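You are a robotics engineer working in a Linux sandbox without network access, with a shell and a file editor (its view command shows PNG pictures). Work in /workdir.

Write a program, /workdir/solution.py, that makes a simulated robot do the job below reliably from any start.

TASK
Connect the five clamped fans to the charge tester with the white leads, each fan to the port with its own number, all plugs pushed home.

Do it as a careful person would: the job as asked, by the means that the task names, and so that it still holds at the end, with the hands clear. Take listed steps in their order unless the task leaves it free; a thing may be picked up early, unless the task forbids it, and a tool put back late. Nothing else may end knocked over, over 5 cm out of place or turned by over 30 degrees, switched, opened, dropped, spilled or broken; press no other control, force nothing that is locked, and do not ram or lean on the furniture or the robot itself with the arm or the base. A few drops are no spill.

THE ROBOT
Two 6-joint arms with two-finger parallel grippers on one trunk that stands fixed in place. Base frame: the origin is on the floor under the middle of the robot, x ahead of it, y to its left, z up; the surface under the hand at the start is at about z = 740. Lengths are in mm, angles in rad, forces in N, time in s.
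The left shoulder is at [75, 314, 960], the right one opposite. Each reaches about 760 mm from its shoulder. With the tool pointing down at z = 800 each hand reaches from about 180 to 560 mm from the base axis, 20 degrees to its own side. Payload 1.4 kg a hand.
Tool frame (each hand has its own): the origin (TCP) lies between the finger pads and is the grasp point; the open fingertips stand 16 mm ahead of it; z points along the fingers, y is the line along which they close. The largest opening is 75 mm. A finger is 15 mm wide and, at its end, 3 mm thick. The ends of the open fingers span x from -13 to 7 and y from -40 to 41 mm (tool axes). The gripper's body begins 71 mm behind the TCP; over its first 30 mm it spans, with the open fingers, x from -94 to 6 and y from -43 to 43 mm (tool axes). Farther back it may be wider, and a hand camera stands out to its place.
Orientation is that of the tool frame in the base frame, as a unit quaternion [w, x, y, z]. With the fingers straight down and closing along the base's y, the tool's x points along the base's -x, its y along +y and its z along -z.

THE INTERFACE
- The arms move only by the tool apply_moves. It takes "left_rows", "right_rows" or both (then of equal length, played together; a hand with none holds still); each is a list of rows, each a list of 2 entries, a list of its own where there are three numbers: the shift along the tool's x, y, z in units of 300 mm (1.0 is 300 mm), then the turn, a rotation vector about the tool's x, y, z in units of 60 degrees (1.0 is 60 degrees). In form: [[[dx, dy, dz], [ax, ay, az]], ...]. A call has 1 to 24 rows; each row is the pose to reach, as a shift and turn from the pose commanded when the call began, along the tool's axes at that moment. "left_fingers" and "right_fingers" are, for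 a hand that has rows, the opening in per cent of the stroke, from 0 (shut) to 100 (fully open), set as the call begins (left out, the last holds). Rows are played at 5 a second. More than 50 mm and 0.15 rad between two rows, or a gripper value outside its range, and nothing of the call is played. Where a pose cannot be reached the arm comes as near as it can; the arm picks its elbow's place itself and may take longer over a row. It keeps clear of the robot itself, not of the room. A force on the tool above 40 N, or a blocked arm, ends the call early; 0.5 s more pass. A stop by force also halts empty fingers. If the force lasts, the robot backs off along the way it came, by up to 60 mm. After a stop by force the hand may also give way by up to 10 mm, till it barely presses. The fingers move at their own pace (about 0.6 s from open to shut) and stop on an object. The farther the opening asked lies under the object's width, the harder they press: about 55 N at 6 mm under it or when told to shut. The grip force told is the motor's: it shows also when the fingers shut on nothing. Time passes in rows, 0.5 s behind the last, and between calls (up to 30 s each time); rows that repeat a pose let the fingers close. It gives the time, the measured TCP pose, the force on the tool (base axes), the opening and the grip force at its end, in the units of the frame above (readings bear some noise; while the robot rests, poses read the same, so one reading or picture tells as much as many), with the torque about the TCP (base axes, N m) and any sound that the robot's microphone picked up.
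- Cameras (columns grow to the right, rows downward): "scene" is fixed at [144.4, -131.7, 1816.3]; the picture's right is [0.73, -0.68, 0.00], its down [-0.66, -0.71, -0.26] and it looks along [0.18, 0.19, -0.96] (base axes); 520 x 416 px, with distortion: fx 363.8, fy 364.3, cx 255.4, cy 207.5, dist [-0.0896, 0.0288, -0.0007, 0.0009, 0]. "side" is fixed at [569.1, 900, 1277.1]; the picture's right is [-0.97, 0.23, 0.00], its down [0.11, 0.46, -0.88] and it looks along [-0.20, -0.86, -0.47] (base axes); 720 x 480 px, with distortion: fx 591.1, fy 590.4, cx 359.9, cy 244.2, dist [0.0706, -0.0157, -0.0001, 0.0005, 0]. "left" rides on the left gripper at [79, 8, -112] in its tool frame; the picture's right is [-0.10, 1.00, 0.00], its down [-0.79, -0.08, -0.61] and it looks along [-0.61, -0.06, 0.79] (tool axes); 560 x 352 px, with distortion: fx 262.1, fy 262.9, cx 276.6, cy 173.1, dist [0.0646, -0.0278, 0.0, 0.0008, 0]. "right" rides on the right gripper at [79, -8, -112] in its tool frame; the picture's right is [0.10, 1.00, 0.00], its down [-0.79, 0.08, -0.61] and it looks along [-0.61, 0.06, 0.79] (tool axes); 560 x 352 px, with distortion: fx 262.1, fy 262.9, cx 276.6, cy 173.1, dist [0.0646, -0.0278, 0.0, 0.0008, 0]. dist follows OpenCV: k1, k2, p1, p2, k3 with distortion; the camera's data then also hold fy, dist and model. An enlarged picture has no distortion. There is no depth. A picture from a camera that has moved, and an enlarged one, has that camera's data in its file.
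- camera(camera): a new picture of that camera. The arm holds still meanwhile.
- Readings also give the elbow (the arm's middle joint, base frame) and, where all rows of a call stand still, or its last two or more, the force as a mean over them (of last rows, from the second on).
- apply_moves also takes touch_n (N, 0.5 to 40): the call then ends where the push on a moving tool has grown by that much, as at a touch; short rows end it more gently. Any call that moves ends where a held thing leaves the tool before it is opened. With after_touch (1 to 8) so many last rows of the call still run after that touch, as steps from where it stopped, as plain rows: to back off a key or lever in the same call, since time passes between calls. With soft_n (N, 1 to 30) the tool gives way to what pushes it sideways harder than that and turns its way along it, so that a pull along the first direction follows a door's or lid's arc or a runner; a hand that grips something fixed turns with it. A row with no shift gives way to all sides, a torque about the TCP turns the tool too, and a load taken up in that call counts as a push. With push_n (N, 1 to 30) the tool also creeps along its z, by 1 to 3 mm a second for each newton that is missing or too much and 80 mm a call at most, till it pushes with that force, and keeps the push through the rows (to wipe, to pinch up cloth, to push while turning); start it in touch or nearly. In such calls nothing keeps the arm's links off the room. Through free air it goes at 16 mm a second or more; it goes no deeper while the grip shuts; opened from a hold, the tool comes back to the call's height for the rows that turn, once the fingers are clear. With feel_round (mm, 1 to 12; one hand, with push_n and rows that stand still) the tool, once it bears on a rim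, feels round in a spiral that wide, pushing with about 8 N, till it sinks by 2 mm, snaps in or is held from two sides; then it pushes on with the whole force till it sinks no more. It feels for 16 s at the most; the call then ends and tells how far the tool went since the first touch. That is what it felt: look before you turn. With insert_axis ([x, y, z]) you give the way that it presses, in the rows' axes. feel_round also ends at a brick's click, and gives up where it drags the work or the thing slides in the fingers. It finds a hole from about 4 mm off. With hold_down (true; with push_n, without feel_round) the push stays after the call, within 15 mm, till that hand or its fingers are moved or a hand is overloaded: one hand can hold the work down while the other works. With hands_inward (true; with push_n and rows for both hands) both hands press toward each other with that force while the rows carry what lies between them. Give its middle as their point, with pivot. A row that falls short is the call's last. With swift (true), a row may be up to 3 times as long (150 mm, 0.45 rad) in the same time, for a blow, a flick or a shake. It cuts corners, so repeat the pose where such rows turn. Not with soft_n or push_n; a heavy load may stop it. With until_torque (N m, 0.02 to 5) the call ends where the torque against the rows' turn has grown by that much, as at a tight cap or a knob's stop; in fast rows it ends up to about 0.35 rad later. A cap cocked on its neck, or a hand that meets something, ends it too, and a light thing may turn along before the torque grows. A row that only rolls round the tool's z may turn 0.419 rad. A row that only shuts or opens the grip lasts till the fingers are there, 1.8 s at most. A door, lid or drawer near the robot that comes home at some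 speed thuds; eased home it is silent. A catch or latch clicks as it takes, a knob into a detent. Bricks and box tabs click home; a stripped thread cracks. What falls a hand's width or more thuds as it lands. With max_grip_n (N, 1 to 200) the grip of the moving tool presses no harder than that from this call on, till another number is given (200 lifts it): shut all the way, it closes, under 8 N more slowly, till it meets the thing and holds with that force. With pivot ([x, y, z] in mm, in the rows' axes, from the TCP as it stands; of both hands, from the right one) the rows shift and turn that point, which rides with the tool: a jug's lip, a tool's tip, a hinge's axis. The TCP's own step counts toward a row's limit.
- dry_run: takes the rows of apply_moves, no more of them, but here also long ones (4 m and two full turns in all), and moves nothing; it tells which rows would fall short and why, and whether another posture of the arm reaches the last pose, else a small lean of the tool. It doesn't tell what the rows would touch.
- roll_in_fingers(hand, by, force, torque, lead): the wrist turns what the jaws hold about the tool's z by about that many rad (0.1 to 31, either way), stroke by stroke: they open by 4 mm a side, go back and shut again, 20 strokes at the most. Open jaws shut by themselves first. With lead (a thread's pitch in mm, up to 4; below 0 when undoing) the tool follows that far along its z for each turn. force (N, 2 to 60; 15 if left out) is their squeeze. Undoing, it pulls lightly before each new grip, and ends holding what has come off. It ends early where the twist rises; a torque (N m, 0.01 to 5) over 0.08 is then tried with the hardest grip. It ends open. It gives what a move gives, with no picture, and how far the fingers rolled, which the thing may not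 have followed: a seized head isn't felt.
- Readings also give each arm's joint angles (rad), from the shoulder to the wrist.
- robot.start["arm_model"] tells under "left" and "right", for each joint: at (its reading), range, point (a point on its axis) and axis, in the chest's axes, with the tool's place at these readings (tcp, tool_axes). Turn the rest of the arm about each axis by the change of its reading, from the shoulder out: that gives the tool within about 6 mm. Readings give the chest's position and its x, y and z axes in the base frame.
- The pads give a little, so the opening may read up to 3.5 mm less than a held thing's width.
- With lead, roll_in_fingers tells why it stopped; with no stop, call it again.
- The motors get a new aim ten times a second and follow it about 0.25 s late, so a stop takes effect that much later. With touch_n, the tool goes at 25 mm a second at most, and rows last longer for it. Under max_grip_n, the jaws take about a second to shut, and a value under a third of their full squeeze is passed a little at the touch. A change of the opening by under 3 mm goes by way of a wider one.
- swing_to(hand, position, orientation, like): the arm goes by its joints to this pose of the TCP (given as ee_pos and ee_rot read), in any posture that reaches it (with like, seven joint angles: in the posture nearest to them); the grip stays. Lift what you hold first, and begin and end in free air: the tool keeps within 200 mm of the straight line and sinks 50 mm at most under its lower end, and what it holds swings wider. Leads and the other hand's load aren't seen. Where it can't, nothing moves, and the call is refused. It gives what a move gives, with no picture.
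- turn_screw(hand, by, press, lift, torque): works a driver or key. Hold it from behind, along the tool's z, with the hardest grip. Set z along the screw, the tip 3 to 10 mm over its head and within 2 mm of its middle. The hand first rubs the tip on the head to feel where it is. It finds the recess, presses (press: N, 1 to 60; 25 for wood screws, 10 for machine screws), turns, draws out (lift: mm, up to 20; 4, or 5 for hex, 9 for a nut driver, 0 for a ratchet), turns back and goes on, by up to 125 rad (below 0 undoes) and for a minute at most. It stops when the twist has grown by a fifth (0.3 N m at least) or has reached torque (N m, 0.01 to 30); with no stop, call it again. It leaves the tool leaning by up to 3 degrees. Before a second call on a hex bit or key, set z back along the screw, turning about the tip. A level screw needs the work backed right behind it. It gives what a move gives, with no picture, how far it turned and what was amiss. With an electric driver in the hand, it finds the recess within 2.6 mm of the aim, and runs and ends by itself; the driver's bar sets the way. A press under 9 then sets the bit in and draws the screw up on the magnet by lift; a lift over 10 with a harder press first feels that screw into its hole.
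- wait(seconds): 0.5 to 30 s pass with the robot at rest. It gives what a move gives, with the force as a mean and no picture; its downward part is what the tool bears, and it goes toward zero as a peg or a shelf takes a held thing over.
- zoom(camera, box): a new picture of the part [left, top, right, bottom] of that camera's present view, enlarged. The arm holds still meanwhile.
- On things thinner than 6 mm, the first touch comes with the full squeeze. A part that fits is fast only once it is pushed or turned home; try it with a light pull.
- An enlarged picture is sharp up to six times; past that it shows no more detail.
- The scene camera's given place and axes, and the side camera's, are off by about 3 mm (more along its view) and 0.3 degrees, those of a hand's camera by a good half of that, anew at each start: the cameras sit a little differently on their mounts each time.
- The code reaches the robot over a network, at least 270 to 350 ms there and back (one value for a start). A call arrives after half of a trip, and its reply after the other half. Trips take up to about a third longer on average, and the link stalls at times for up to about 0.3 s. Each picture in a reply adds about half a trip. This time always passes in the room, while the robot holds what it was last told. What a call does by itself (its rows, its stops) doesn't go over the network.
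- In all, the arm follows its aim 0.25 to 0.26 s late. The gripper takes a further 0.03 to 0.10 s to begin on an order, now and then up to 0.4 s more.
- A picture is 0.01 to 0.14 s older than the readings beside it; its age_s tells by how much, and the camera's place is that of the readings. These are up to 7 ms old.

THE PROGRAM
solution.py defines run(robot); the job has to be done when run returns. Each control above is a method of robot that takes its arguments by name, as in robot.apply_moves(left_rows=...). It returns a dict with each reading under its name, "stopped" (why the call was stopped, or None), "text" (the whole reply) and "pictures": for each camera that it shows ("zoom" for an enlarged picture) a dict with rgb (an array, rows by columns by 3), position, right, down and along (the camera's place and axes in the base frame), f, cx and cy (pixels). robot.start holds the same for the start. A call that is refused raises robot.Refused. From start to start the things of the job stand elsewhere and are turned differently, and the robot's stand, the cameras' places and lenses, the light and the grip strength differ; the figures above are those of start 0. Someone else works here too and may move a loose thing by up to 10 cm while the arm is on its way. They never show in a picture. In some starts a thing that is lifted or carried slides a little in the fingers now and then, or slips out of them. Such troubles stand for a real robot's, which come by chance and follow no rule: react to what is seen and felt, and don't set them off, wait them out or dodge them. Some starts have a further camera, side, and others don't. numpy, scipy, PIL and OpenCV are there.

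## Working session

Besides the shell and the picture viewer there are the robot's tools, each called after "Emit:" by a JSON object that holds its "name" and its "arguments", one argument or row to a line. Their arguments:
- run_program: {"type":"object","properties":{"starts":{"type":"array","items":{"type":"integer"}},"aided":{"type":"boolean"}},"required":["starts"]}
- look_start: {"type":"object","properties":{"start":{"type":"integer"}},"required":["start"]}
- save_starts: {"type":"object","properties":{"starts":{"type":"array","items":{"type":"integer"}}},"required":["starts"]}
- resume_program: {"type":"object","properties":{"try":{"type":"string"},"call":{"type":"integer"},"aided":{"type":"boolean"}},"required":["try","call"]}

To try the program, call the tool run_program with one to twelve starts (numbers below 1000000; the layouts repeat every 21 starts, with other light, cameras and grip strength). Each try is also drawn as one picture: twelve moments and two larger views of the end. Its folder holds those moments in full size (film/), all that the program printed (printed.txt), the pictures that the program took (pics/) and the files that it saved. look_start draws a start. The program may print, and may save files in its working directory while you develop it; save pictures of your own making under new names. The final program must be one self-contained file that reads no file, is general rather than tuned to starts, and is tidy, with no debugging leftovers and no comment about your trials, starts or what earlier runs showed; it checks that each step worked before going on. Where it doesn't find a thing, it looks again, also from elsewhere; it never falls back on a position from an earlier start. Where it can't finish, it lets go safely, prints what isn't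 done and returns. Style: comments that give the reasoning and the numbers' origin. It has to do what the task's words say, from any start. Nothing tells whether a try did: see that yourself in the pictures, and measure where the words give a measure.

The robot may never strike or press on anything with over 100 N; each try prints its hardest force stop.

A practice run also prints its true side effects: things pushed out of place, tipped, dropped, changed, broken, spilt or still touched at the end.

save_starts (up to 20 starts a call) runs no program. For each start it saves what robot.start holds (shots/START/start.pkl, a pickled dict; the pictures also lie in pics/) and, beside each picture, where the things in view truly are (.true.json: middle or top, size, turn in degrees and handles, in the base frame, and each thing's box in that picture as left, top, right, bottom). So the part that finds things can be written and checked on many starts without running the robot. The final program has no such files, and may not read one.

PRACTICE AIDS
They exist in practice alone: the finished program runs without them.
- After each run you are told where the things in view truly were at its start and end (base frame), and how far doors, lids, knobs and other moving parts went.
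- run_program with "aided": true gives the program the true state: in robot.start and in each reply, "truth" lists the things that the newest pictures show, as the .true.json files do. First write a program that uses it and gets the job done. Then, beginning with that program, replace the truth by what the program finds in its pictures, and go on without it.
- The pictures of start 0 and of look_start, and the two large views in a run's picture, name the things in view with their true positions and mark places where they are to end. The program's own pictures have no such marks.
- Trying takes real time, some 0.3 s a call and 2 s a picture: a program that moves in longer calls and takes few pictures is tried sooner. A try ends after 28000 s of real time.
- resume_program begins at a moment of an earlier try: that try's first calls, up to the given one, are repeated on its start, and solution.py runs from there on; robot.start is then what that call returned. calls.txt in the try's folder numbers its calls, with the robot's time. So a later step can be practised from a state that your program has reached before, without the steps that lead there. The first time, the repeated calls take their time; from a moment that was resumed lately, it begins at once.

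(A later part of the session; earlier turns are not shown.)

```bash
cd /workdir; ls; wc src/*; cat src/a_core.py
```

```text
an1.py
an10.py
an11.py
an2.py
an3.py
an4.py
an5.py
an6.py
an7.py
an8.py
an9.py
at.py
base0.py
cal.pkl
dv.py
e1.py
e2.py
ed.py
exp.py
expc.py
fits.py
fr.py
kin.py
lay.py
ld.py
lg.sh
mk.sh
mont.py
ov.py
pics
ps.py
runs
shots
show.py
sm.sh
solution.py
src
src_016
src_017
start0
t1.py
t2.py
t3.py
t4.py
tag.py
trk.py
util.py
v
  498  3028 21714 src/a_core.py
  153  1111  8344 src/b_plug.py
  544  3011 26064 src/c_job.py
   40   299  2505 src/dev.py
 1235  7449 58627 total
import itertools

import cv2
import numpy as np
from numpy.linalg import inv, norm
from scipy import ndimage as ndi
from scipy.spatial.transform import Rotation

TABLE = -35.5
PITCH = 70.0
TESTER = [[-43, -178, -40], [30.5, 178, 0]]
FIXTURE = [[[194, -186, -40], [380, 186, -26]], [[200, -176, -40], [370, 176, 8]], [[178, -162, 0], [310, 162, 32]],
           [[224, -190, -30], [252, 190, 50]], [[295, -172, 0], [362, 172, 58]]]
CORD = [[30, -168, -40], [56, -161, -15]]
SOLIDS = np.array([TESTER, CORD] + FIXTURE, float)
UP = np.array([0.0, 0, 1])


def turn(v):
    return cv2.Rodrigues(np.asarray(v, float))[0]


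def rotvec(R):
    return Rotation.from_matrix(R).as_rotvec()


def pose(p=(0, 0, 0), R=None):
    T = np.eye(4)
    T[:3, 3] = p
    if R is not None:
        T[:3, :3] = R
    return T


def apply(T, P):
    return np.asarray(P, float) @ T[:3, :3].T + T[:3, 3]


def shifted(T, d):
    return pose(T[:3, 3] + d, T[:3, :3])


def to_step(T):
    return np.r_[T[:3, 3], rotvec(T[:3, :3])]


def from_step(d):
    return pose(d[:3], turn(d[3:]))


def between(A, B, t):
    return pose(A[:3, 3] * (1 - t) + B[:3, 3] * t, A[:3, :3] @ turn(t * rotvec(A[:3, :3].T @ B[:3, :3])))


def attitude(heading, tilt):
    return turn([0, 0, np.radians(heading)]) @ turn([0, -np.radians(tilt), 0]) @ np.diag([-1.0, 1, -1])


def placed(point, R, at):
    return pose(np.asarray(at, float) - R @ point, R)


def heading_of(P):
    return np.degrees(np.arctan2(P[1, 0], P[0, 0]))


def corners(box):
    return np.array([[x, y, z] for x in box[:, 0] for y in box[:, 1] for z in box[:, 2]])


def distance_to(boxes, P):
    return np.maximum(boxes[:, 0] - P[:, None], P[:, None] - boxes[:, 1]).max(2).min(1)


def out_of_sight(eye, P):
    t = (SOLIDS - eye) / (P - eye + 1e-9)[:, None, None]
    enter, leave = t.min(2).max(2), t.max(2).min(2)
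    return ((enter < leave) & (enter < 0.98) & (leave > 0)).any(1)


def outside(outline, uv):
    hull = cv2.convexHull(outline.astype(np.float32))[:, 0]
    sides = np.roll(hull, -1, 0) - hull
    normals = np.c_[sides[:, 1], -sides[:, 0]] / (norm(sides, axis=1)[:, None] + 1e-9)
    return ((uv[:, None] - hull) * normals).sum(2).max(1)


class View:
    def __init__(self, c):
        self.rgb = np.ascontiguousarray(c['rgb'])
        self.f = np.array([c['f'], c.get('fy', c['f'])])
        self.c = np.array([c['cx'], c['cy']])
        self.dist = np.array(c.get('dist', np.zeros(5)), float)
        axes = np.array([c['right'], c['down'], c['along']]).T
        self.told = pose(c['position'], Rotation.from_matrix(axes).as_matrix())
        self.T, self.lens, self.opening, self.load = self.told, None, None, None
        self.h, self.w = self.rgb.shape[:2]
        self.gray = self.rgb.astype(np.float32) @ np.float32([.5, .25, .25])

    def project(self, X):
        z = np.maximum(X[..., 2], 1.0)
        x, y = np.clip(X[..., 0] / z, -1.5, 1.5), np.clip(X[..., 1] / z, -1.1, 1.1)
        k1, k2, p1, p2, k3 = self.dist
        r = x * x + y * y
        g = 1 + r * (k1 + r * (k2 + r * k3))
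        return np.stack([x * g + 2 * p1 * x * y + p2 * (r + 2 * x * x),
                         y * g + p1 * (r + 2 * y * y) + 2 * p2 * x * y], -1) * self.f + self.c

    def pixel(self, P):
        return self.project(apply(inv(self.T), P))

    def rays(self, uv):
        K = np.array([[self.f[0], 0, self.c[0]], [0, self.f[1], self.c[1]], [0, 0, 1]])
        n = cv2.undistortPoints(np.array(uv, float).reshape(-1, 1, 2), K, self.dist).reshape(-1, 2)
        return np.c_[n, np.ones(len(n))]

    def on_level(self, uv, z):
        rays = self.rays(uv) @ self.T[:3, :3].T
        return self.T[:3, 3] + rays * (z - self.T[2, 3]) / np.minimum(rays[:, 2:], -0.01)

    def scale(self, P):
        return self.f[0] / np.maximum(apply(inv(self.T), P)[..., 2], 1)

    def hidden(self, X):
        reach = norm(X, axis=1)[:, None, None]
        way = apply(self.lens, X[:, None] / reach * (np.minimum(reach, 170) - np.arange(0, 110, 2.0)[:, None]))
        rail = (way[..., 2] < -70) & (way[..., 0] < 27) & (np.abs(way[..., 1]) < 58)
        return (rail | in_fingers(way, self.opening, 0.4)).any(1) | out_of_sight(self.T[:3, 3], apply(self.T, X))

    def inside(self, uv, margin=0):
        return ((uv[..., 0] >= margin) & (uv[..., 0] <= self.w - 1 - margin)
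                & (uv[..., 1] >= margin) & (uv[..., 1] <= self.h - 1 - margin))


def sample(image, uv):
    uv = uv.astype(np.float32)
    return cv2.remap(image, uv[..., 0], uv[..., 1], cv2.INTER_LINEAR, borderMode=cv2.BORDER_REPLICATE)


def edge(a, b, light, kind=1, step=4.0):
    a, b = np.array(a, float), np.array(b, float)
    count = max(2, int(norm(b - a) / step) + 1)
    return [np.r_[a + (b - a) * t, (b - a) / norm(b - a), light, kind] for t in np.linspace(0, 1, count)]


def tester_edges():
    M = []
    for y in PITCH * np.arange(-2, 3):
        for s in (-1, 1):
            M += edge([s * 25.15, y - 24, 0], [s * 25.15, y + 24, 0], [s, 0, 0], 0)
            M += edge([-19, y + s * 30.3, 0], [19, y + s * 30.3, 0], [0, s, 0], 0)
    M += edge([30.5, -172, 0], [30.5, 172, 0], [-1, 0, 0], 1, 8) + edge([-43, -172, 0], [-43, 172, 0], [1, 0, 0], 1, 8)
    for s in (-1, 1):
        M += edge([-38, s * 178, 0], [26, s * 178, 0], [0, -s, 0], 1, 6)
    return np.array(M)


def socket_edges():
    M = []
    for y in PITCH * np.arange(-2, 3):
        c = SOCKET + [0, y, 0]
        for s in (-1, 1):
            M += edge(c + [0, -4.2, s * 1.8], c + [0, 4.2, s * 1.8], [0, 0, s], 1, 0.6)
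            M += edge(c + [0, s * 5, -1.2], c + [0, s * 5, 1.2], [0, s, 0], 1, 0.3)
    return np.array(M)


def finger_edges():
    M = []
    for s in (-1, 1):
        heel, toe = HEEL + [0, s * 37.45, 0], TOE + [0, s * 37.45, 0]
        front, back = np.array([-.667, 0, -.745]), np.array([0, s * .18, -1])
        M += edge(heel - [2, 0, 0], toe + [2, 0, 0], [0, -s, 0], 1, 1)
        M += edge(toe + 2 * front, toe + 16 * front, [0, -s, 0], 1, 1)
        M += edge(heel + [0, s * 2.84, 0] + 4 * back, heel + [0, s * 2.84, 0] + 25 * back, [0, s, 0], 1, 1)
    return np.array(M)


def in_fingers(P, opening, margin=0.0):
    back, out = HEEL[2] - P[..., 2], np.abs(P[..., 1]) - opening / 2
    return ((back > -margin) & (out > -margin) & (out < margin + np.maximum(2.84 + .18 * back, .55 * back - 7))
            & (P[..., 0] < HEEL[0] + margin) & (P[..., 0] > TOE[0] - .9 * back - margin))


HEEL = np.array([6.1, 0, 14.6])
TOE = np.array([-4.8, 0, 14.6])
FINGER_EDGES = finger_edges()
SOCKET = np.array([178.6, 0, 16.1])
TESTER_EDGES = tester_edges()
SOCKET_EDGES = socket_edges()
BENCH_EDGES = np.vstack([TESTER_EDGES, SOCKET_EDGES])


def find_edges(view, T, model, reach):
    X = apply(T, model[:, :3])
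    uv = view.project(X)
    along = view.project(X + model[:, 3:6] @ T[:3, :3].T) - uv
    light = view.project(X + model[:, 6:9] @ T[:3, :3].T) - uv
    n = np.c_[-along[:, 1], along[:, 0]] / (norm(along, axis=1)[:, None] + 1e-9)
    n *= np.sign((n * light).sum(1))[:, None]
    at = np.arange(-reach - 3, reach + 3.01, 0.5)
    P = np.log(sample(view.gray, uv[:, None] + at[None, :, None] * n[:, None]) + 300) * 400
    smooth = ndi.gaussian_filter1d(P, 2, axis=1)
    dip = np.minimum(np.roll(smooth, 5, 1), np.roll(smooth, -5, 1)) - smooth
    line = ndi.gaussian_filter1d(P, 2.5, axis=1, order=2, truncate=6) * 20 * (ndi.maximum_filter1d(dip, 5, axis=1) > 2.5)
    rise = ndi.gaussian_filter1d(P, 2, axis=1, order=1) * 2
    S, at = np.where(model[:, 9:10] == 0, line, rise)[:, 5:-5], at[5:-5]
    peak = (S[:, 1:-1] > S[:, :-2]) & (S[:, 1:-1] >= S[:, 2:]) & (S[:, 1:-1] > 5)
    k = np.argmax(peak * np.sqrt(np.abs(S[:, 1:-1])) * np.exp(-(at[1:-1] / reach) ** 2), 1) + 1
    i = np.arange(len(model))
    d = at[k] + np.clip(0.25 * (S[i, k - 1] - S[i, k + 1]) / (S[i, k - 1] - 2 * S[i, k] + S[i, k + 1] - 1e-6), -.5, .5)
    return uv + n * d[:, None], n, peak.any(1) & view.inside(uv, 3) & (X[:, 2] > 20)


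def edge_errors(view, X, seen, n, ok, reach):
    uv = view.project(X)
    r = ((seen - uv) * n).sum(1)
    slope = np.stack([((view.project(X + e * 0.01) - uv) * n).sum(1) * 100 for e in np.eye(3)], 1)
    return r, slope, ok / (1 + (r / (reach * 0.25)) ** 2) ** 2


def fit_camera(view, start, prior, info, model, reaches):
    T = start
    for reach in reaches:
        seen, n, ok = find_edges(view, inv(T), model, reach)
        for _ in range(5):
            X = apply(inv(T), model[:, :3])
            r, G, w = edge_errors(view, X, seen, n, ok, reach)
            J = -np.c_[G, np.cross(X, G)]
            H = 3 * J.T @ (J * w[:, None])
            T = T @ from_step(np.linalg.solve(H + info, 3 * J.T @ (w * r) + info @ to_step(inv(T) @ prior)))
    return T, H, ok & (np.abs(r) < 0.8)


def match_tester(view, T, span, angles):
    res = 1.5
    m = int(span / res)
    X, Y = np.meshgrid(np.arange(-45 - m, 38 + m) * res, np.arange(-134 - m, 135 + m) * res, indexing='ij')
    x, y = X[m:-m, m:-m], Y[m:-m, m:-m]
    u = (y + PITCH / 2) % PITCH - PITCH / 2
    face = ((x > -43) & (x < 30.5) & (abs(y) < 178)).astype(np.float32)
    face *= ~((abs(x) < 3.2) & (abs(u) < 7)) & (np.hypot(x, u + 20) > 3.3)
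    face *= 1 - 0.5 * ((abs(x) < 9) & (abs(u - 20.5) < 6.5))
    face *= 1 - 0.3 * (abs(np.maximum(abs(x) - 25.15, abs(u) - 30.3)) < 0.8)

    def band(a):
        return cv2.GaussianBlur(a, (0, 0), 1.2) - 0.85 * cv2.GaussianBlur(a, (0, 0), 6)

    face, found = band(face), []
    for a in np.radians(angles):
        centre = np.array([0, np.clip(T[1, 3], -140, 140), 0])
        D = pose(centre) @ pose(R=turn([0, 0, a])) @ pose(-centre)
        uv = view.project(apply(inv(T) @ D, np.stack([X, Y, 0 * X], -1)))
        S = cv2.matchTemplate(band(sample(view.gray, uv)) * view.inside(uv), face, cv2.TM_CCOEFF_NORMED)
        _, score, _, (j, i) = cv2.minMaxLoc(S)
        found.append((score, inv(D @ pose([(i - m) * res, (j - m) * res, 0])) @ T))
    return max(found, key=lambda f: f[0])


JOINTS = [0, 1, 3, 4, 5, 6]
STICK = np.array([6.5, 24, 11, 10.5, 10.5, 9.5]) / 1000
SAG = np.array([0.0, 4, 2, 0, 0, 0]) / 1000
STIFF = np.array([80.0, 80, 80, 10, 10, 10]) * 1000
PLAY = 0.0025
SCATTER = np.diag([0.5] * 3 + [0.003] * 3) ** 2


class Trouble(Exception):
    pass


class Stopped(Trouble):
    pass


class Hand:
    def __init__(self, robot, name, base):
        self.robot, self.name, self.base = robot, name, base
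        self.side = 1 if name == 'left' else -1
        start = robot.start
        m, chest = start['arm_model'][name], np.array(start['chest position'])
        self.zero = np.array(m['at'])[JOINTS]
        self.limits = np.array(m['range'])[JOINTS] + [0.01, -0.01]
        self.limits[2] = 0.3, 2.85
        self.points = np.array(m['point'])[JOINTS] + chest
        self.axes = np.array(m['axis'])[JOINTS]
        self.axes /= norm(self.axes, axis=1)[:, None]
        self.rest = pose(np.array(m['tcp']) + chest, Rotation.from_matrix(np.array(m['tool_axes']).T).as_matrix())
        self.camera = View(start['pictures'][name])
        self.mount = inv(self.rest) @ self.camera.told
        self.q, self.slack = self.zero.copy(), np.zeros(6)
        self.sag = SAG.copy()
        self.held, self.calibrated, self.in_step = None, False, True
        self.error = np.zeros(22)
        self.doubt = np.diag(np.r_[.012, .012, .02, .045, .035, .06, 12, 15, 3, .005, [1.9] * 3, [.003] * 3, [.3] * 6] ** 2)
        self.error[16:] = [1.25, .1, .2, .4, 1.15, .8]
        self.local = np.eye(4)
        self.aim, self.heard = self.rest, ''
        self.read(start)

    def forward(self, q):
        T, points, axes = np.eye(4), [], []
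        for point, axis, angle in zip(self.points, self.axes, q - self.zero):
            points.append(apply(T, point))
            axes.append(T[:3, :3] @ axis)
            R = turn(axis * angle)
            T = T @ pose(point - R @ point, R)
        T = T @ self.rest
        axes = np.array(axes)
        return T, np.vstack([np.cross(axes, T[:3, 3] - points).T, axes.T])

    def inverse(self, T, q, margin=0.0, offset=0.0, lever=200):
        low, high = self.limits[:, 0] + margin, self.limits[:, 1] - margin
        for _ in range(40):
            at, J = self.forward(q + offset)
            e = np.r_[T[:3, 3] - at[:3, 3], lever * rotvec(T[:3, :3] @ at[:3, :3].T)]
            J[3:] *= lever
            damping = (5 + 3 * norm(e)) * np.eye(6)
            d = np.linalg.solve(J.T @ J + damping, J.T @ e)
            J = J * ~((q <= low) & (d < 0) | (q >= high) & (d > 0))
            d = np.linalg.solve(J.T @ J + damping, J.T @ e)
            q = np.clip(q + d * 0.3 / max(0.3, np.abs(d).max()), low, high)
            if np.abs(d).max() < 5e-5:
                break
        return q, norm(e)

    def stand(self, error):
        return pose(error[6:9], turn([0, 0, error[9]])) @ self.base

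    def tool_at(self, error):
        return self.stand(error) @ self.forward(self.q + error[:6] + error[16:] * self.slack)[0]

    def lens(self, error):
        return pose(error[10:13]) @ self.mount @ pose(R=turn(error[13:16]))

    @property
    def T(self):
        return self.tool_at(self.error) @ self.local

    def joints_for(self, T, seed=None):
        T = inv(self.stand(self.error)) @ T @ inv(self.local)
        if seed is None:
            way = T[:3, 3] - self.points[0]
            seed = np.array([-np.arctan2(way[1], way[0]), 0.6, 1.6, 0.7, 1.57, 0])
        q, miss = self.inverse(T, seed, 0.04, self.error[:6])
        if miss > 1:
            q = self.inverse(T, q, 0.04, self.error[:6], 20)[0]
        return q, miss

    def reaches(self, T):
        return self.joints_for(T)[1] < 1

    def track(self, q):
        self.slack = np.clip(self.slack - (q - self.q), -PLAY, PLAY)
        self.q = q

    def read(self, reply):
        n = self.name
        q = np.array(reply[n + '_joint angles'])[JOINTS]
        at, J = self.forward(q)
        J = J[:3]
        self.track(q + J.T @ np.linalg.solve(J @ J.T + 1e4 * np.eye(3), reply[n + '_ee_pos'] - at[:3, 3]))
        self.width, self.force, self.reply = reply[n + '_width'], np.array(reply[n + '_ft_force']), reply

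    def look(self, at=None, size=70):
        lens = self.lens(self.error)
        if at is None:
            reply = self.robot.camera(camera=self.name)
            view = View(reply['pictures'][self.name])
        else:
            full = self.camera
            full.T, frame = self.T @ lens, np.array([full.w, full.h])
            half = np.clip(size * full.scale(at), full.h / 6, full.h - 2) / full.h * frame / 2
            middle = np.clip(full.pixel(at), half, frame - half)
            reply = self.robot.zoom(camera=self.name, box=[int(b) for b in np.r_[middle - half, middle + half]])
            view = View(reply['pictures']['zoom'])
        self.track(self.inverse(view.told @ inv(self.mount), self.q, -0.05)[0])
        view.T, view.lens, view.opening = self.T @ lens, lens, self.width
        dev_pic(self, view, reply)  #DEV
        return view

    def predict(self, camera):
        prior = camera(self.error)
        return prior, np.array([to_step(inv(prior) @ camera(self.error + e * 1e-4)) * 1e4 for e in np.eye(22)]).T

    def absorb(self, A, spread, d, H):
        K = self.doubt @ A.T @ inv(spread)
        self.error = self.error + K @ d
        self.doubt = self.doubt - K @ (spread - inv(H + inv(spread))) @ K.T

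    def learn_fingers(self):
        view = self.look(apply(self.T, [0, 0, 4]), 68)
        prior, A = self.predict(self.lens)
        spread = A @ self.doubt @ A.T + SCATTER / 25
        T, H, ok = fit_camera(view, prior, prior, inv(spread), FINGER_EDGES, (25, 18, 12, 8, 5, 3, 3))
        log('fingers', self.name, ok.mean(), to_step(inv(prior) @ T)[:3])  #DEV
        if ok.mean() < 0.6:
            return False
        self.absorb(A, spread, to_step(inv(prior) @ T), H)
        self.local = np.eye(4)
        return True

    def learn(self, view, model=BENCH_EDGES, free=True, least=60):
        prior, A = self.predict(lambda error: self.tool_at(error) @ self.lens(error))
        spread = A @ self.doubt @ A.T + SCATTER
        lever = np.array([[1, 0, 0, 0, 200, 0], [0, 1, 0, -200, 0, 0], [0, 0, 0, 0, 0, 100]])
        unsure = 0 if self.calibrated else np.sqrt(np.trace(lever @ spread @ lever.T))
        start = match_tester(view, prior, min(60, 4 * unsure), np.arange(-10, 11, 2))[1] if unsure > 3 else view.T
        scale = view.f[0] / 260
        X = apply(inv(start), model[:, :3])
        shown = view.inside(view.project(X)) & (X[:, 2] > 20)
        shown[shown] = ~view.hidden(X[shown]) if unsure <= 3 else True
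        if self.held:
            shown &= outside(view.project(apply(inv(view.lens) @ self.held.P, self.held.shape.points)), view.project(X)) > 3 * scale
        if shown.sum() < least:
            return False
        model = model[shown]
        T, H, ok = fit_camera(view, start, prior, inv(spread), model, (8 * scale, 5 * scale, 3 * scale, 2 + scale / 2, 2))
        d = to_step(inv(prior) @ T)
        log('learn', self.name, ok.sum(), len(ok), unsure, d[:3], np.degrees(d[3:]), 'chi', d @ inv(spread) @ d)  #DEV
        if ok.sum() < (150 if unsure > 3 else least) or d @ inv(spread) @ d > (80 if free else 200):
            return False
        if free:
            self.absorb(A, spread, d, H)
        self.local = inv(self.tool_at(self.error)) @ T @ inv(self.lens(self.error))
        view.T = T
        return True

    def play(self, aims, fingers=None, **options):
        poses, last = [], self.aim
        for T in aims:
            d = to_step(inv(last) @ T)
            count = int(max(1, np.ceil(norm(d[:3]) / 48), np.ceil(norm(d[3:]) / 0.14)))
            poses += [between(last, T, (i + 1) / count) for i in range(count)]
            last = T
        self.heard = ''
        for i in range(0, len(poses), 24):
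            steps = [to_step(inv(self.aim) @ T) for T in poses[i:i + 24]]
            options[self.name + '_rows'] = [[(d[:3] / 300).tolist(), (d[3:] / (np.pi / 3)).tolist()] for d in steps]
            if fingers is not None:
                options[self.name + '_fingers'] = float(np.clip(fingers / 0.75, 0, 100))
            self.read(self.robot.apply_moves(**options))
            self.aim = poses[i:i + 24][-1]
            self.heard += self.reply['text']
            dev_move(self)  #DEV
            if self.reply['stopped'] or 'out of reach' in self.reply['text']:
                self.aim, self.in_step = self.measured(), 'the measured one' in self.reply['text']
                raise Stopped(self.reply['stopped'] or 'a pose was out of reach')

    def measured(self):
        w, x, y, z = self.reply[self.name + '_ee_rot']
        return pose(self.reply[self.name + '_ee_pos'], Rotation.from_quat([x, y, z, w]).as_matrix())

    def swing(self, T):
        x, y, z, w = Rotation.from_matrix(T[:3, :3]).as_quat()
        self.read(self.robot.swing_to(hand=self.name, position=T[:3, 3].tolist(), orientation=[w, x, y, z]))
        dev_move(self)  #DEV
        self.aim, self.in_step = T, not self.reply['stopped']

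    def go(self, *targets, step=35.0, rest=2, way=UP, push=(0,), **options):
        poses = [self.T, *targets]
        gaps = [to_step(inv(A) @ B) for A, B in zip(poses, targets)]
        marks = np.cumsum([0] + [max(norm(d[:3]), 320 * norm(d[3:]), 1e-3) for d in gaps])
        stops, pace = [marks[-1]], min(step, 1.2)
        while stops[-1] > pace:
            stops.append(max(stops[-1] - pace, marks[marks < stops[-1]][-1]))
            pace = min(step, pace * 1.9)
        q, slack, path, aims = self.q + self.error[16:] * self.slack, self.slack, [], []
        pull = np.clip((self.inverse(self.aim, self.q)[0] - self.q + self.sag) / STICK, -1, 1)
        for s in stops[::-1]:
            i = min(np.searchsorted(marks, s), len(targets))
            new, miss = self.joints_for(between(poses[i - 1], poses[i], (s - marks[i - 1]) / (marks[i] - marks[i - 1])), q)
            pull = np.clip(pull + (new - q) / 0.0015, -1, 1)
            slack = np.clip(slack - (new - q) * 2, -PLAY, PLAY)
            q, J = new, self.forward(new)[1]
            lead = (pull * STICK - self.sag) * [1, 0.3 + abs(J[2, 1]) / 610, 1, 1, 1, 1]
            bend = J[:3].T @ way / STIFF
            path.append(q - self.error[16:] * slack)
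            aims.append(path[-1] + lead + push[0] * bend)
        aims += [path[-1] + lead + force * bend for force in [*push[1:]] + [push[-1]] * rest]
        self.play([self.forward(np.clip(aim, *self.limits.T))[0] for aim in aims], **options)
        if not any(push) and len(path) > 3 and self.T[2, 3] > 0:
            moving = np.abs(path[-1] - path[-4]) > 0.004
            self.sag[1:3] -= 0.08 * (np.clip(path[-1] - self.q, -0.005, 0.005) * moving)[1:3]
            LOG.append(dict(kind='go', h=self.name, d=path[-1] - path[-4], short=path[-1] - self.q, sag=self.sag.copy(), lever=J[2, 1], step=step, rest=rest))  #DEV
        last = targets[-1]  #DEV
        log('go', self.name[0], last[:3, 3], 'err', self.T[:3, 3] - last[:3, 3], np.degrees(rotvec(self.T[:3, :3] @ last[:3, :3].T)), 'F', self.force, 'w', self.width, 'miss %.0f' % miss if miss > 1 else '')  #DEV
        return J[:3] @ (path[-1] - self.q)

    def travel(self, *targets, height=110, **options):
        way = [shifted(T, max(0, height - T[2, 3]) * UP) for T in (self.T, targets[0])]
        here, there = self.joints_for(way[0], self.q)[0], self.joints_for(way[1])[0]
        if abs(here[5] - there[5]) > 1.5:
            way.insert(1, self.stand(self.error) @ self.forward((here + there) / 2)[0])
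        self.go(*way, *targets, **options)

    def grip(self, opening, squeeze=200, rows=3):
        self.play([self.aim] * rows, fingers=opening, max_grip_n=squeeze)
```

```bash
cd /workdir; cat src/b_plug.py; cat src/dev.py; cat mk.sh; cat ed.py; cat sm.sh
```

```text
class Shape:
    def __init__(self, name, length, width, thick, radius, nose, nose_width, nose_thick, tail, tail_radius):
        self.name, self.length, self.width, self.thick, self.nose = name, length, width, thick, nose
        self.tip = np.array([length / 2 + nose, 0, 0])
        self.end = np.array([-length / 2 - tail, 0, 0])
        signs = corners(np.array([[-1.0] * 3, [1.0] * 3]))
        ball = (signs[1:] + 1) / norm(signs[1:] + 1, axis=1)[:, None]
        self.body = (signs[:, None] * (np.array([length, width, thick]) / 2 - radius + radius * ball)).reshape(-1, 3)
        self.metal = np.array([[length / 2 + x, y * (nose_width / 2 - t), z * (nose_thick / 2 - t)]
                               for x, t in ((0, 0), (nose - 2.5, 0), (nose, 0.8)) for y in (-1, 1) for z in (-1, 1)])
        ring = np.linspace(0, 2 * np.pi, 12, endpoint=False)
        self.sleeve = np.array([[-length / 2 - x, r * np.cos(a), r * np.sin(a)]
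                                for x, r in ((0, tail_radius), (tail, 2.3)) for a in ring])
        self.parts = [self.body, self.sleeve, self.metal]
        self.points = np.vstack(self.parts)

    def outline(self, view, C):
        pixels = [view.project(apply(C, P)).astype(np.float32) for P in self.parts]
        rows = []
        for k, part in enumerate(self.parts):
            hull = cv2.convexHull(pixels[k], returnPoints=False).ravel()
            P, px = part[hull], pixels[k][hull]
            D = np.roll(P, -1, 0) - P
            marks = np.r_[0, np.cumsum(norm(np.roll(px, -1, 0) - px, axis=1))]
            at = np.arange(0, marks[-1], max(1.2, 0.5 * view.f[0] / max(C[2, 3], 50)))
            i = np.searchsorted(marks, at, 'right') - 1
            Q = P[i] + D[i] * ((at - marks[i]) / (marks[i + 1] - marks[i]))[:, None]
            keep = Q[:, 0] > self.end[0] + 0.5
            for j in {0, 1, 2} - {k}:
                keep &= outside(pixels[j], view.project(apply(C, Q))) > 1.5
            along = D[i] / norm(D[i], axis=1)[:, None]
            rows.append(np.c_[Q, along, 0.1 * (part.mean(0) - Q), np.ones(len(Q)), np.full(len(Q), k)][keep])
        return np.vstack(rows)


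WIDE = Shape('wide', 24.2, 16.2, 9.2, 2.1, 8.8, 12.2, 4.5, 9, 3.35)
SMALL = Shape('small', 22.3, 12.6, 8.2, 2.1, 6.6, 8.5, 2.8, 9, 3.2)


class Plug:
    def __init__(self, shape, P, score=1.0):
        self.shape, self.P, self.score = shape, P, score
        self.middle = P[:3, 3]
        self.lowest = apply(P, shape.points)[:, 2].min()

    def __repr__(self):  #DEV
        return '%s(%.1f %.1f %.1f|h%.0f p%.0f r%.0f|%.2f)' % (self.shape.name, *self.middle, heading_of(self.P), *np.degrees([np.arcsin(self.P[2, 0]), np.arctan(self.P[2, 1] / self.P[2, 2])]), self.score)  #DEV


def lying(heading, dip=0, roll=0):
    return Rotation.from_euler('ZYX', [heading, dip, roll], degrees=True).as_matrix()


def fit_plug(view, plug, sigma, span):
    shape, P, info = plug.shape, plug.P, np.diag(np.asarray(sigma, float) ** -2)
    reach, reaches = min(span * view.scale(plug.middle), 90), [3, 3]
    while reach > 3.5:
        reaches.insert(-2, reach)
        reach /= 1.5
    for reach in reaches:
        whole = shape.outline(view, inv(view.T) @ P)
        X = apply(inv(view.T) @ P, whole[:, :3])
        model = whole[~view.hidden(X) & view.inside(view.project(X), 3)]
        if (model[:, 10] == 0).sum() < 12:
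            return Plug(shape, P, 0.0)
        seen, n, ok = find_edges(view, inv(view.T) @ P, model, reach)
        for _ in range(4):
            C = inv(view.T) @ P
            r, G, w = edge_errors(view, apply(C, model[:, :3]), seen, n, ok, reach)
            G = G @ C[:3, :3]
            w = w * np.array([1, .5, .2])[model[:, 10].astype(int)]
            J = np.c_[G, np.cross(model[:, :3], G)]
            P = P @ from_step(np.linalg.solve(J.T @ (J * w[:, None]) + info, J.T @ (w * r) + info @ to_step(inv(P) @ plug.P)))
    good = ok & (np.abs(r) < np.clip(0.3 * view.scale(P[:3, 3]), 0.7, 1.3))
    found = Plug(shape, P, good[model[:, 10] < 2].sum() / max((model[:, 10] < 2).sum(), 0.4 * (whole[:, 10] < 2).sum()))
    found.fitted = model, r, ok, good, P  #DEV
    return found


def whiteness(view, window):
    rgb = cv2.GaussianBlur(view.rgb.astype(np.float32), (0, 0), 0.7)
    low, green = rgb.min(2), rgb[..., 1] > 1.25 * rgb[..., 0]
    above = low - (np.median(low[green]) if green.mean() > 0.02 else 35)
    peak = np.maximum(ndi.maximum_filter(above, int(window) | 1), 70)
    return np.clip(above / (0.7 * peak), 0, 1) * (rgb[..., 1] < 1.4 * rgb[..., 0])


def thick_spots(view):
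    white = (whiteness(view, 21) > 0.5).astype(np.uint8)
    v, u = np.nonzero(white)
    if not len(u):
        return []
    P = view.on_level(np.c_[u, v], TABLE + 5)
    white[v, u] = ~out_of_sight(view.T[:3, 3], P) & (P[:, 0] < 420) & (norm(P - view.T[:3, 3], axis=1) < 520)
    fine = cv2.resize(white * 255, None, fx=2, fy=2) > 127
    radius = (cv2.distanceTransform(fine.astype(np.uint8), cv2.DIST_L2, 5) - 0.5) / 2
    radius = radius.reshape(view.h, 2, view.w, 2).max((1, 3))[v, u] / view.scale(P)
    spots = []
    while radius.max() > 3.6:
        k = np.argmax(radius)
        if radius[k] < 13 and not view.hidden(apply(inv(view.T), P[k:k + 1]))[0]:
            spots.append(P[k])
        radius[np.hypot(u - u[k], v - v[k]) < max(20, 2 * radius[k]) * view.scale(P[k])] = 0
    return spots


POSTURES = [(shape, heading, dip, roll) for shape in (SMALL, WIDE) for heading in range(-180, 180, 15)
            for dip in (0, 22, 50) for roll in (0, 45, 90, -45)]


def identify(view, near, shapes=(SMALL, WIDE)):
    scale, centre = view.scale(near), view.pixel(near)
    grid = centre + scale * (np.stack(np.meshgrid(np.arange(80), np.arange(80)), -1) - 39.5)
    white = sample(cv2.GaussianBlur(whiteness(view, 25 * scale), (0, 0), 0.4 * scale), grid) * 2 - 1
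    X = apply(inv(view.T), view.on_level(grid.reshape(-1, 2), near[2]))
    white *= view.inside(grid) & ~view.hidden(X).reshape(80, 80)
    windows = np.lib.stride_tricks.sliding_window_view(white, (56, 56)).reshape(625, -1).T
    plugs, masks = [], np.zeros((len(POSTURES), 112, 112), np.uint8)
    for mask, (shape, *angles) in zip(masks, POSTURES):
        R = lying(*angles)
        middle = view.on_level(centre, TABLE - (shape.points @ R[2]).min())[0]
        plugs.append(Plug(shape, pose(middle, R)))
        for part, value in ((shape.metal, 2), (shape.sleeve, 1), (shape.body, 1)):
            uv = (view.pixel(apply(plugs[-1].P, part)) - centre) / scale * 2 + 55
            cv2.fillConvexPoly(mask, cv2.convexHull(np.int32(uv * 16)), value, shift=4)
    masks = masks[:, ::2, ::2].reshape(len(plugs), -1)
    match = np.float32(masks == 1) @ windows + np.float32(masks == 2) @ (0.6 * np.maximum(windows, -0.1))
    odd = np.array([(dip > 0) + (dip > 30) + 2 * (roll != 0) for _, _, dip, roll in POSTURES])
    rank = (match.max(1) - 3 * odd) * [posture[0] in shapes for posture in POSTURES]
    tried, found = [], []
    for k in np.argsort(-rank)[:80]:
        shape, heading, dip, roll = POSTURES[k]
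        if rank[k] < max(60, 0.75 * rank.max()) or len(tried) == 12:
            break
        if any((s, d, r) == (shape, dip, roll) and abs((h - heading + 180) % 360 - 180) <= 30 for s, h, d, r in tried):
            continue
        tried.append(POSTURES[k])
        down, right = divmod(np.argmax(match[k]), 25)
        middle = view.on_level(centre + scale * np.array([right - 12, down - 12]), plugs[k].middle[2])[0]
        plug = fit_plug(view, Plug(shape, pose(middle, plugs[k].P[:3, :3])), [2, 2, 2, .05, .05, .1], 3)
        gap = plug.lowest - TABLE
        tail = view.pixel(apply(plug.P, shape.end + np.arange(-5, 7)[:, None] * [1, 0, 0]))
        cable = sample(white, ((tail - centre) / scale + 39.5)[None]).mean()
        beyond = outside(view.pixel(apply(plug.P, shape.points)), grid.reshape(-1, 2)) / scale
        spill = (white.ravel()[(beyond > 1.5) & (beyond < 6)] > 0).sum() / 500
        doubt = (0.015 * odd[k] + 0.03 * max(0, -gap - 6) + 0.01 * np.clip(gap - 6, 0, 25)
                 + 0.2 * max(0, 0.7 - cable) + max(0, spill - 0.08))
        found.append((plug.score - doubt + 0.5 * (rank[k] / rank.max() - 1), plug))
    dev_found(view, found)  #DEV
    merit, plug = max(found, key=lambda f: f[0], default=(0, None))
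    return plug if merit > 0.55 else None
import pickle, time, traceback
np.set_printoptions(precision=1, suppress=True, linewidth=200)
LOG = []; LOGF = []; DEV = dict(clock=0, n=0)
def log(*a):
    LOGF.append('%6.1f ' % DEV['clock'] + ' '.join(('%.2f' % x if isinstance(x, float) else str(x)) for x in a))
def dev_pic(hand, view, reply):
    for e in LOG[-30:]:
        if 'view' in e: e['T'] = e.pop('view').T
    DEV['truth'] = reply.get('truth'); DEV['n'] += 1
    c = list(reply['pictures'].values())[0]
    LOG.append(dict(kind='pic', n=DEV['n'], h=getattr(hand, 'name', None), cam={**c, 'rgb': cv2.imencode('.png', np.ascontiguousarray(c['rgb']))[1]}, view=view, load=(hand.held.shape.name, hand.held.P) if hand and hand.held else None, tool=hand.T if hand else None, lens=hand.lens(hand.error) if hand else None,
                    q=hand.q if hand else None, w=hand.width if hand else None, truth=reply.get('truth'), clock=DEV['clock'], tag=DEV.get('tag')))
    log('PIC', DEV['n'])
def dev_move(hand):
    DEV['clock'] = hand.reply['clock']
    extra = [l for l in hand.reply['text'].split('\n') if not l.startswith(('clock', 'left_', 'right_', 'chest', 'stops so far', 'left joints', 'right joints'))]
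    if extra: log('TEXT', extra)
def dev_dump():
    for e in LOG:
        if 'view' in e: e['T'] = e.pop('view').T
    pickle.dump((LOG, DEV), open('log.pkl', 'wb')); open('log.txt', 'w').write('\n'.join(LOGF) + '\n')
_run = run
def run(robot):
    try: _run(robot)
    except Exception:
        print(traceback.format_exc()[-300:]); log(traceback.format_exc())
    finally: dev_dump()
def dev_found(view, found):
    found = sorted(found, key=lambda f: -f[0])
    if view.f[0] > 300: log('identify', *['%.2f %s' % f for f in found[:3]])
    if found and hasattr(found[0][1], 'fitted'): LOG[-1]['fit'] = found[0][1].fitted
def dev_fit(plug, what, *more):
    log(what, plug, *more)
    if hasattr(plug, 'fitted'): LOG[-1]['fit'] = plug.fitted; LOG[-1]['what'] = what
def dev_side(job, tag, P=(100, 0, 20), size=420):
    robot = job.robot; cam = 'side' if 'side' in robot.start['pictures'] else 'scene'
    v = View(robot.start['pictures'][cam]); v.T = job.bench @ v.told; P = np.array(P, float)
    uv = v.pixel(P); s = size / 2 * v.f[0] / norm(v.T[:3, 3] - P)
    r = robot.zoom(camera=cam, box=[int(max(0, uv[0] - s * 1.3)), int(max(0, uv[1] - s)), int(min(v.w, uv[0] + s * 1.3)), int(min(v.h, uv[1] + s))])
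    v = View(r['pictures']['zoom']); v.T = job.bench @ v.told; DEV['tag'] = tag; dev_pic(None, v, r); DEV['tag'] = None
cat src/a_core.py src/b_plug.py src/c_job.py $1 src/dev.py > solution.py
class Ed:
    def __init__(s,f): s.f=f; s.s=open(f).read()
    def rep(s,a,b):
        assert s.s.count(a)==1,(s.s.count(a),a)
        s.s=s.s.replace(a,b); return s.save()
    def cut(s,a,b,new):
        i=s.s.index(a); j=s.s.index(b,i+1) if b else len(s.s)
        s.s=s.s[:i]+new+s.s[j:]; return s.save()
    def save(s): open(s.f,'w').write(s.s); return s
import os
A=Ed('src/a_core.py'); B=Ed('src/b_plug.py'); C=Ed('src/c_job.py') if os.path.exists('src/c_job.py') else None
for d in runs/$1*; do echo "== ${d#runs/}: $(grep -E '===|TROUBLE|SNAG|taut|recover|Error|NOTE' $d/log.txt | sed -E 's/^ *([0-9]+)\.[0-9] /\1 /; s/=== fan_end /F/; s/=== port_end /P/; s/=== lay_again /L/; s/^[0-9]+ TROUBLE (the )?/!/; s/ +/ /g' | cut -c1-${2:-52} | tr '\n' ';')"; done
```

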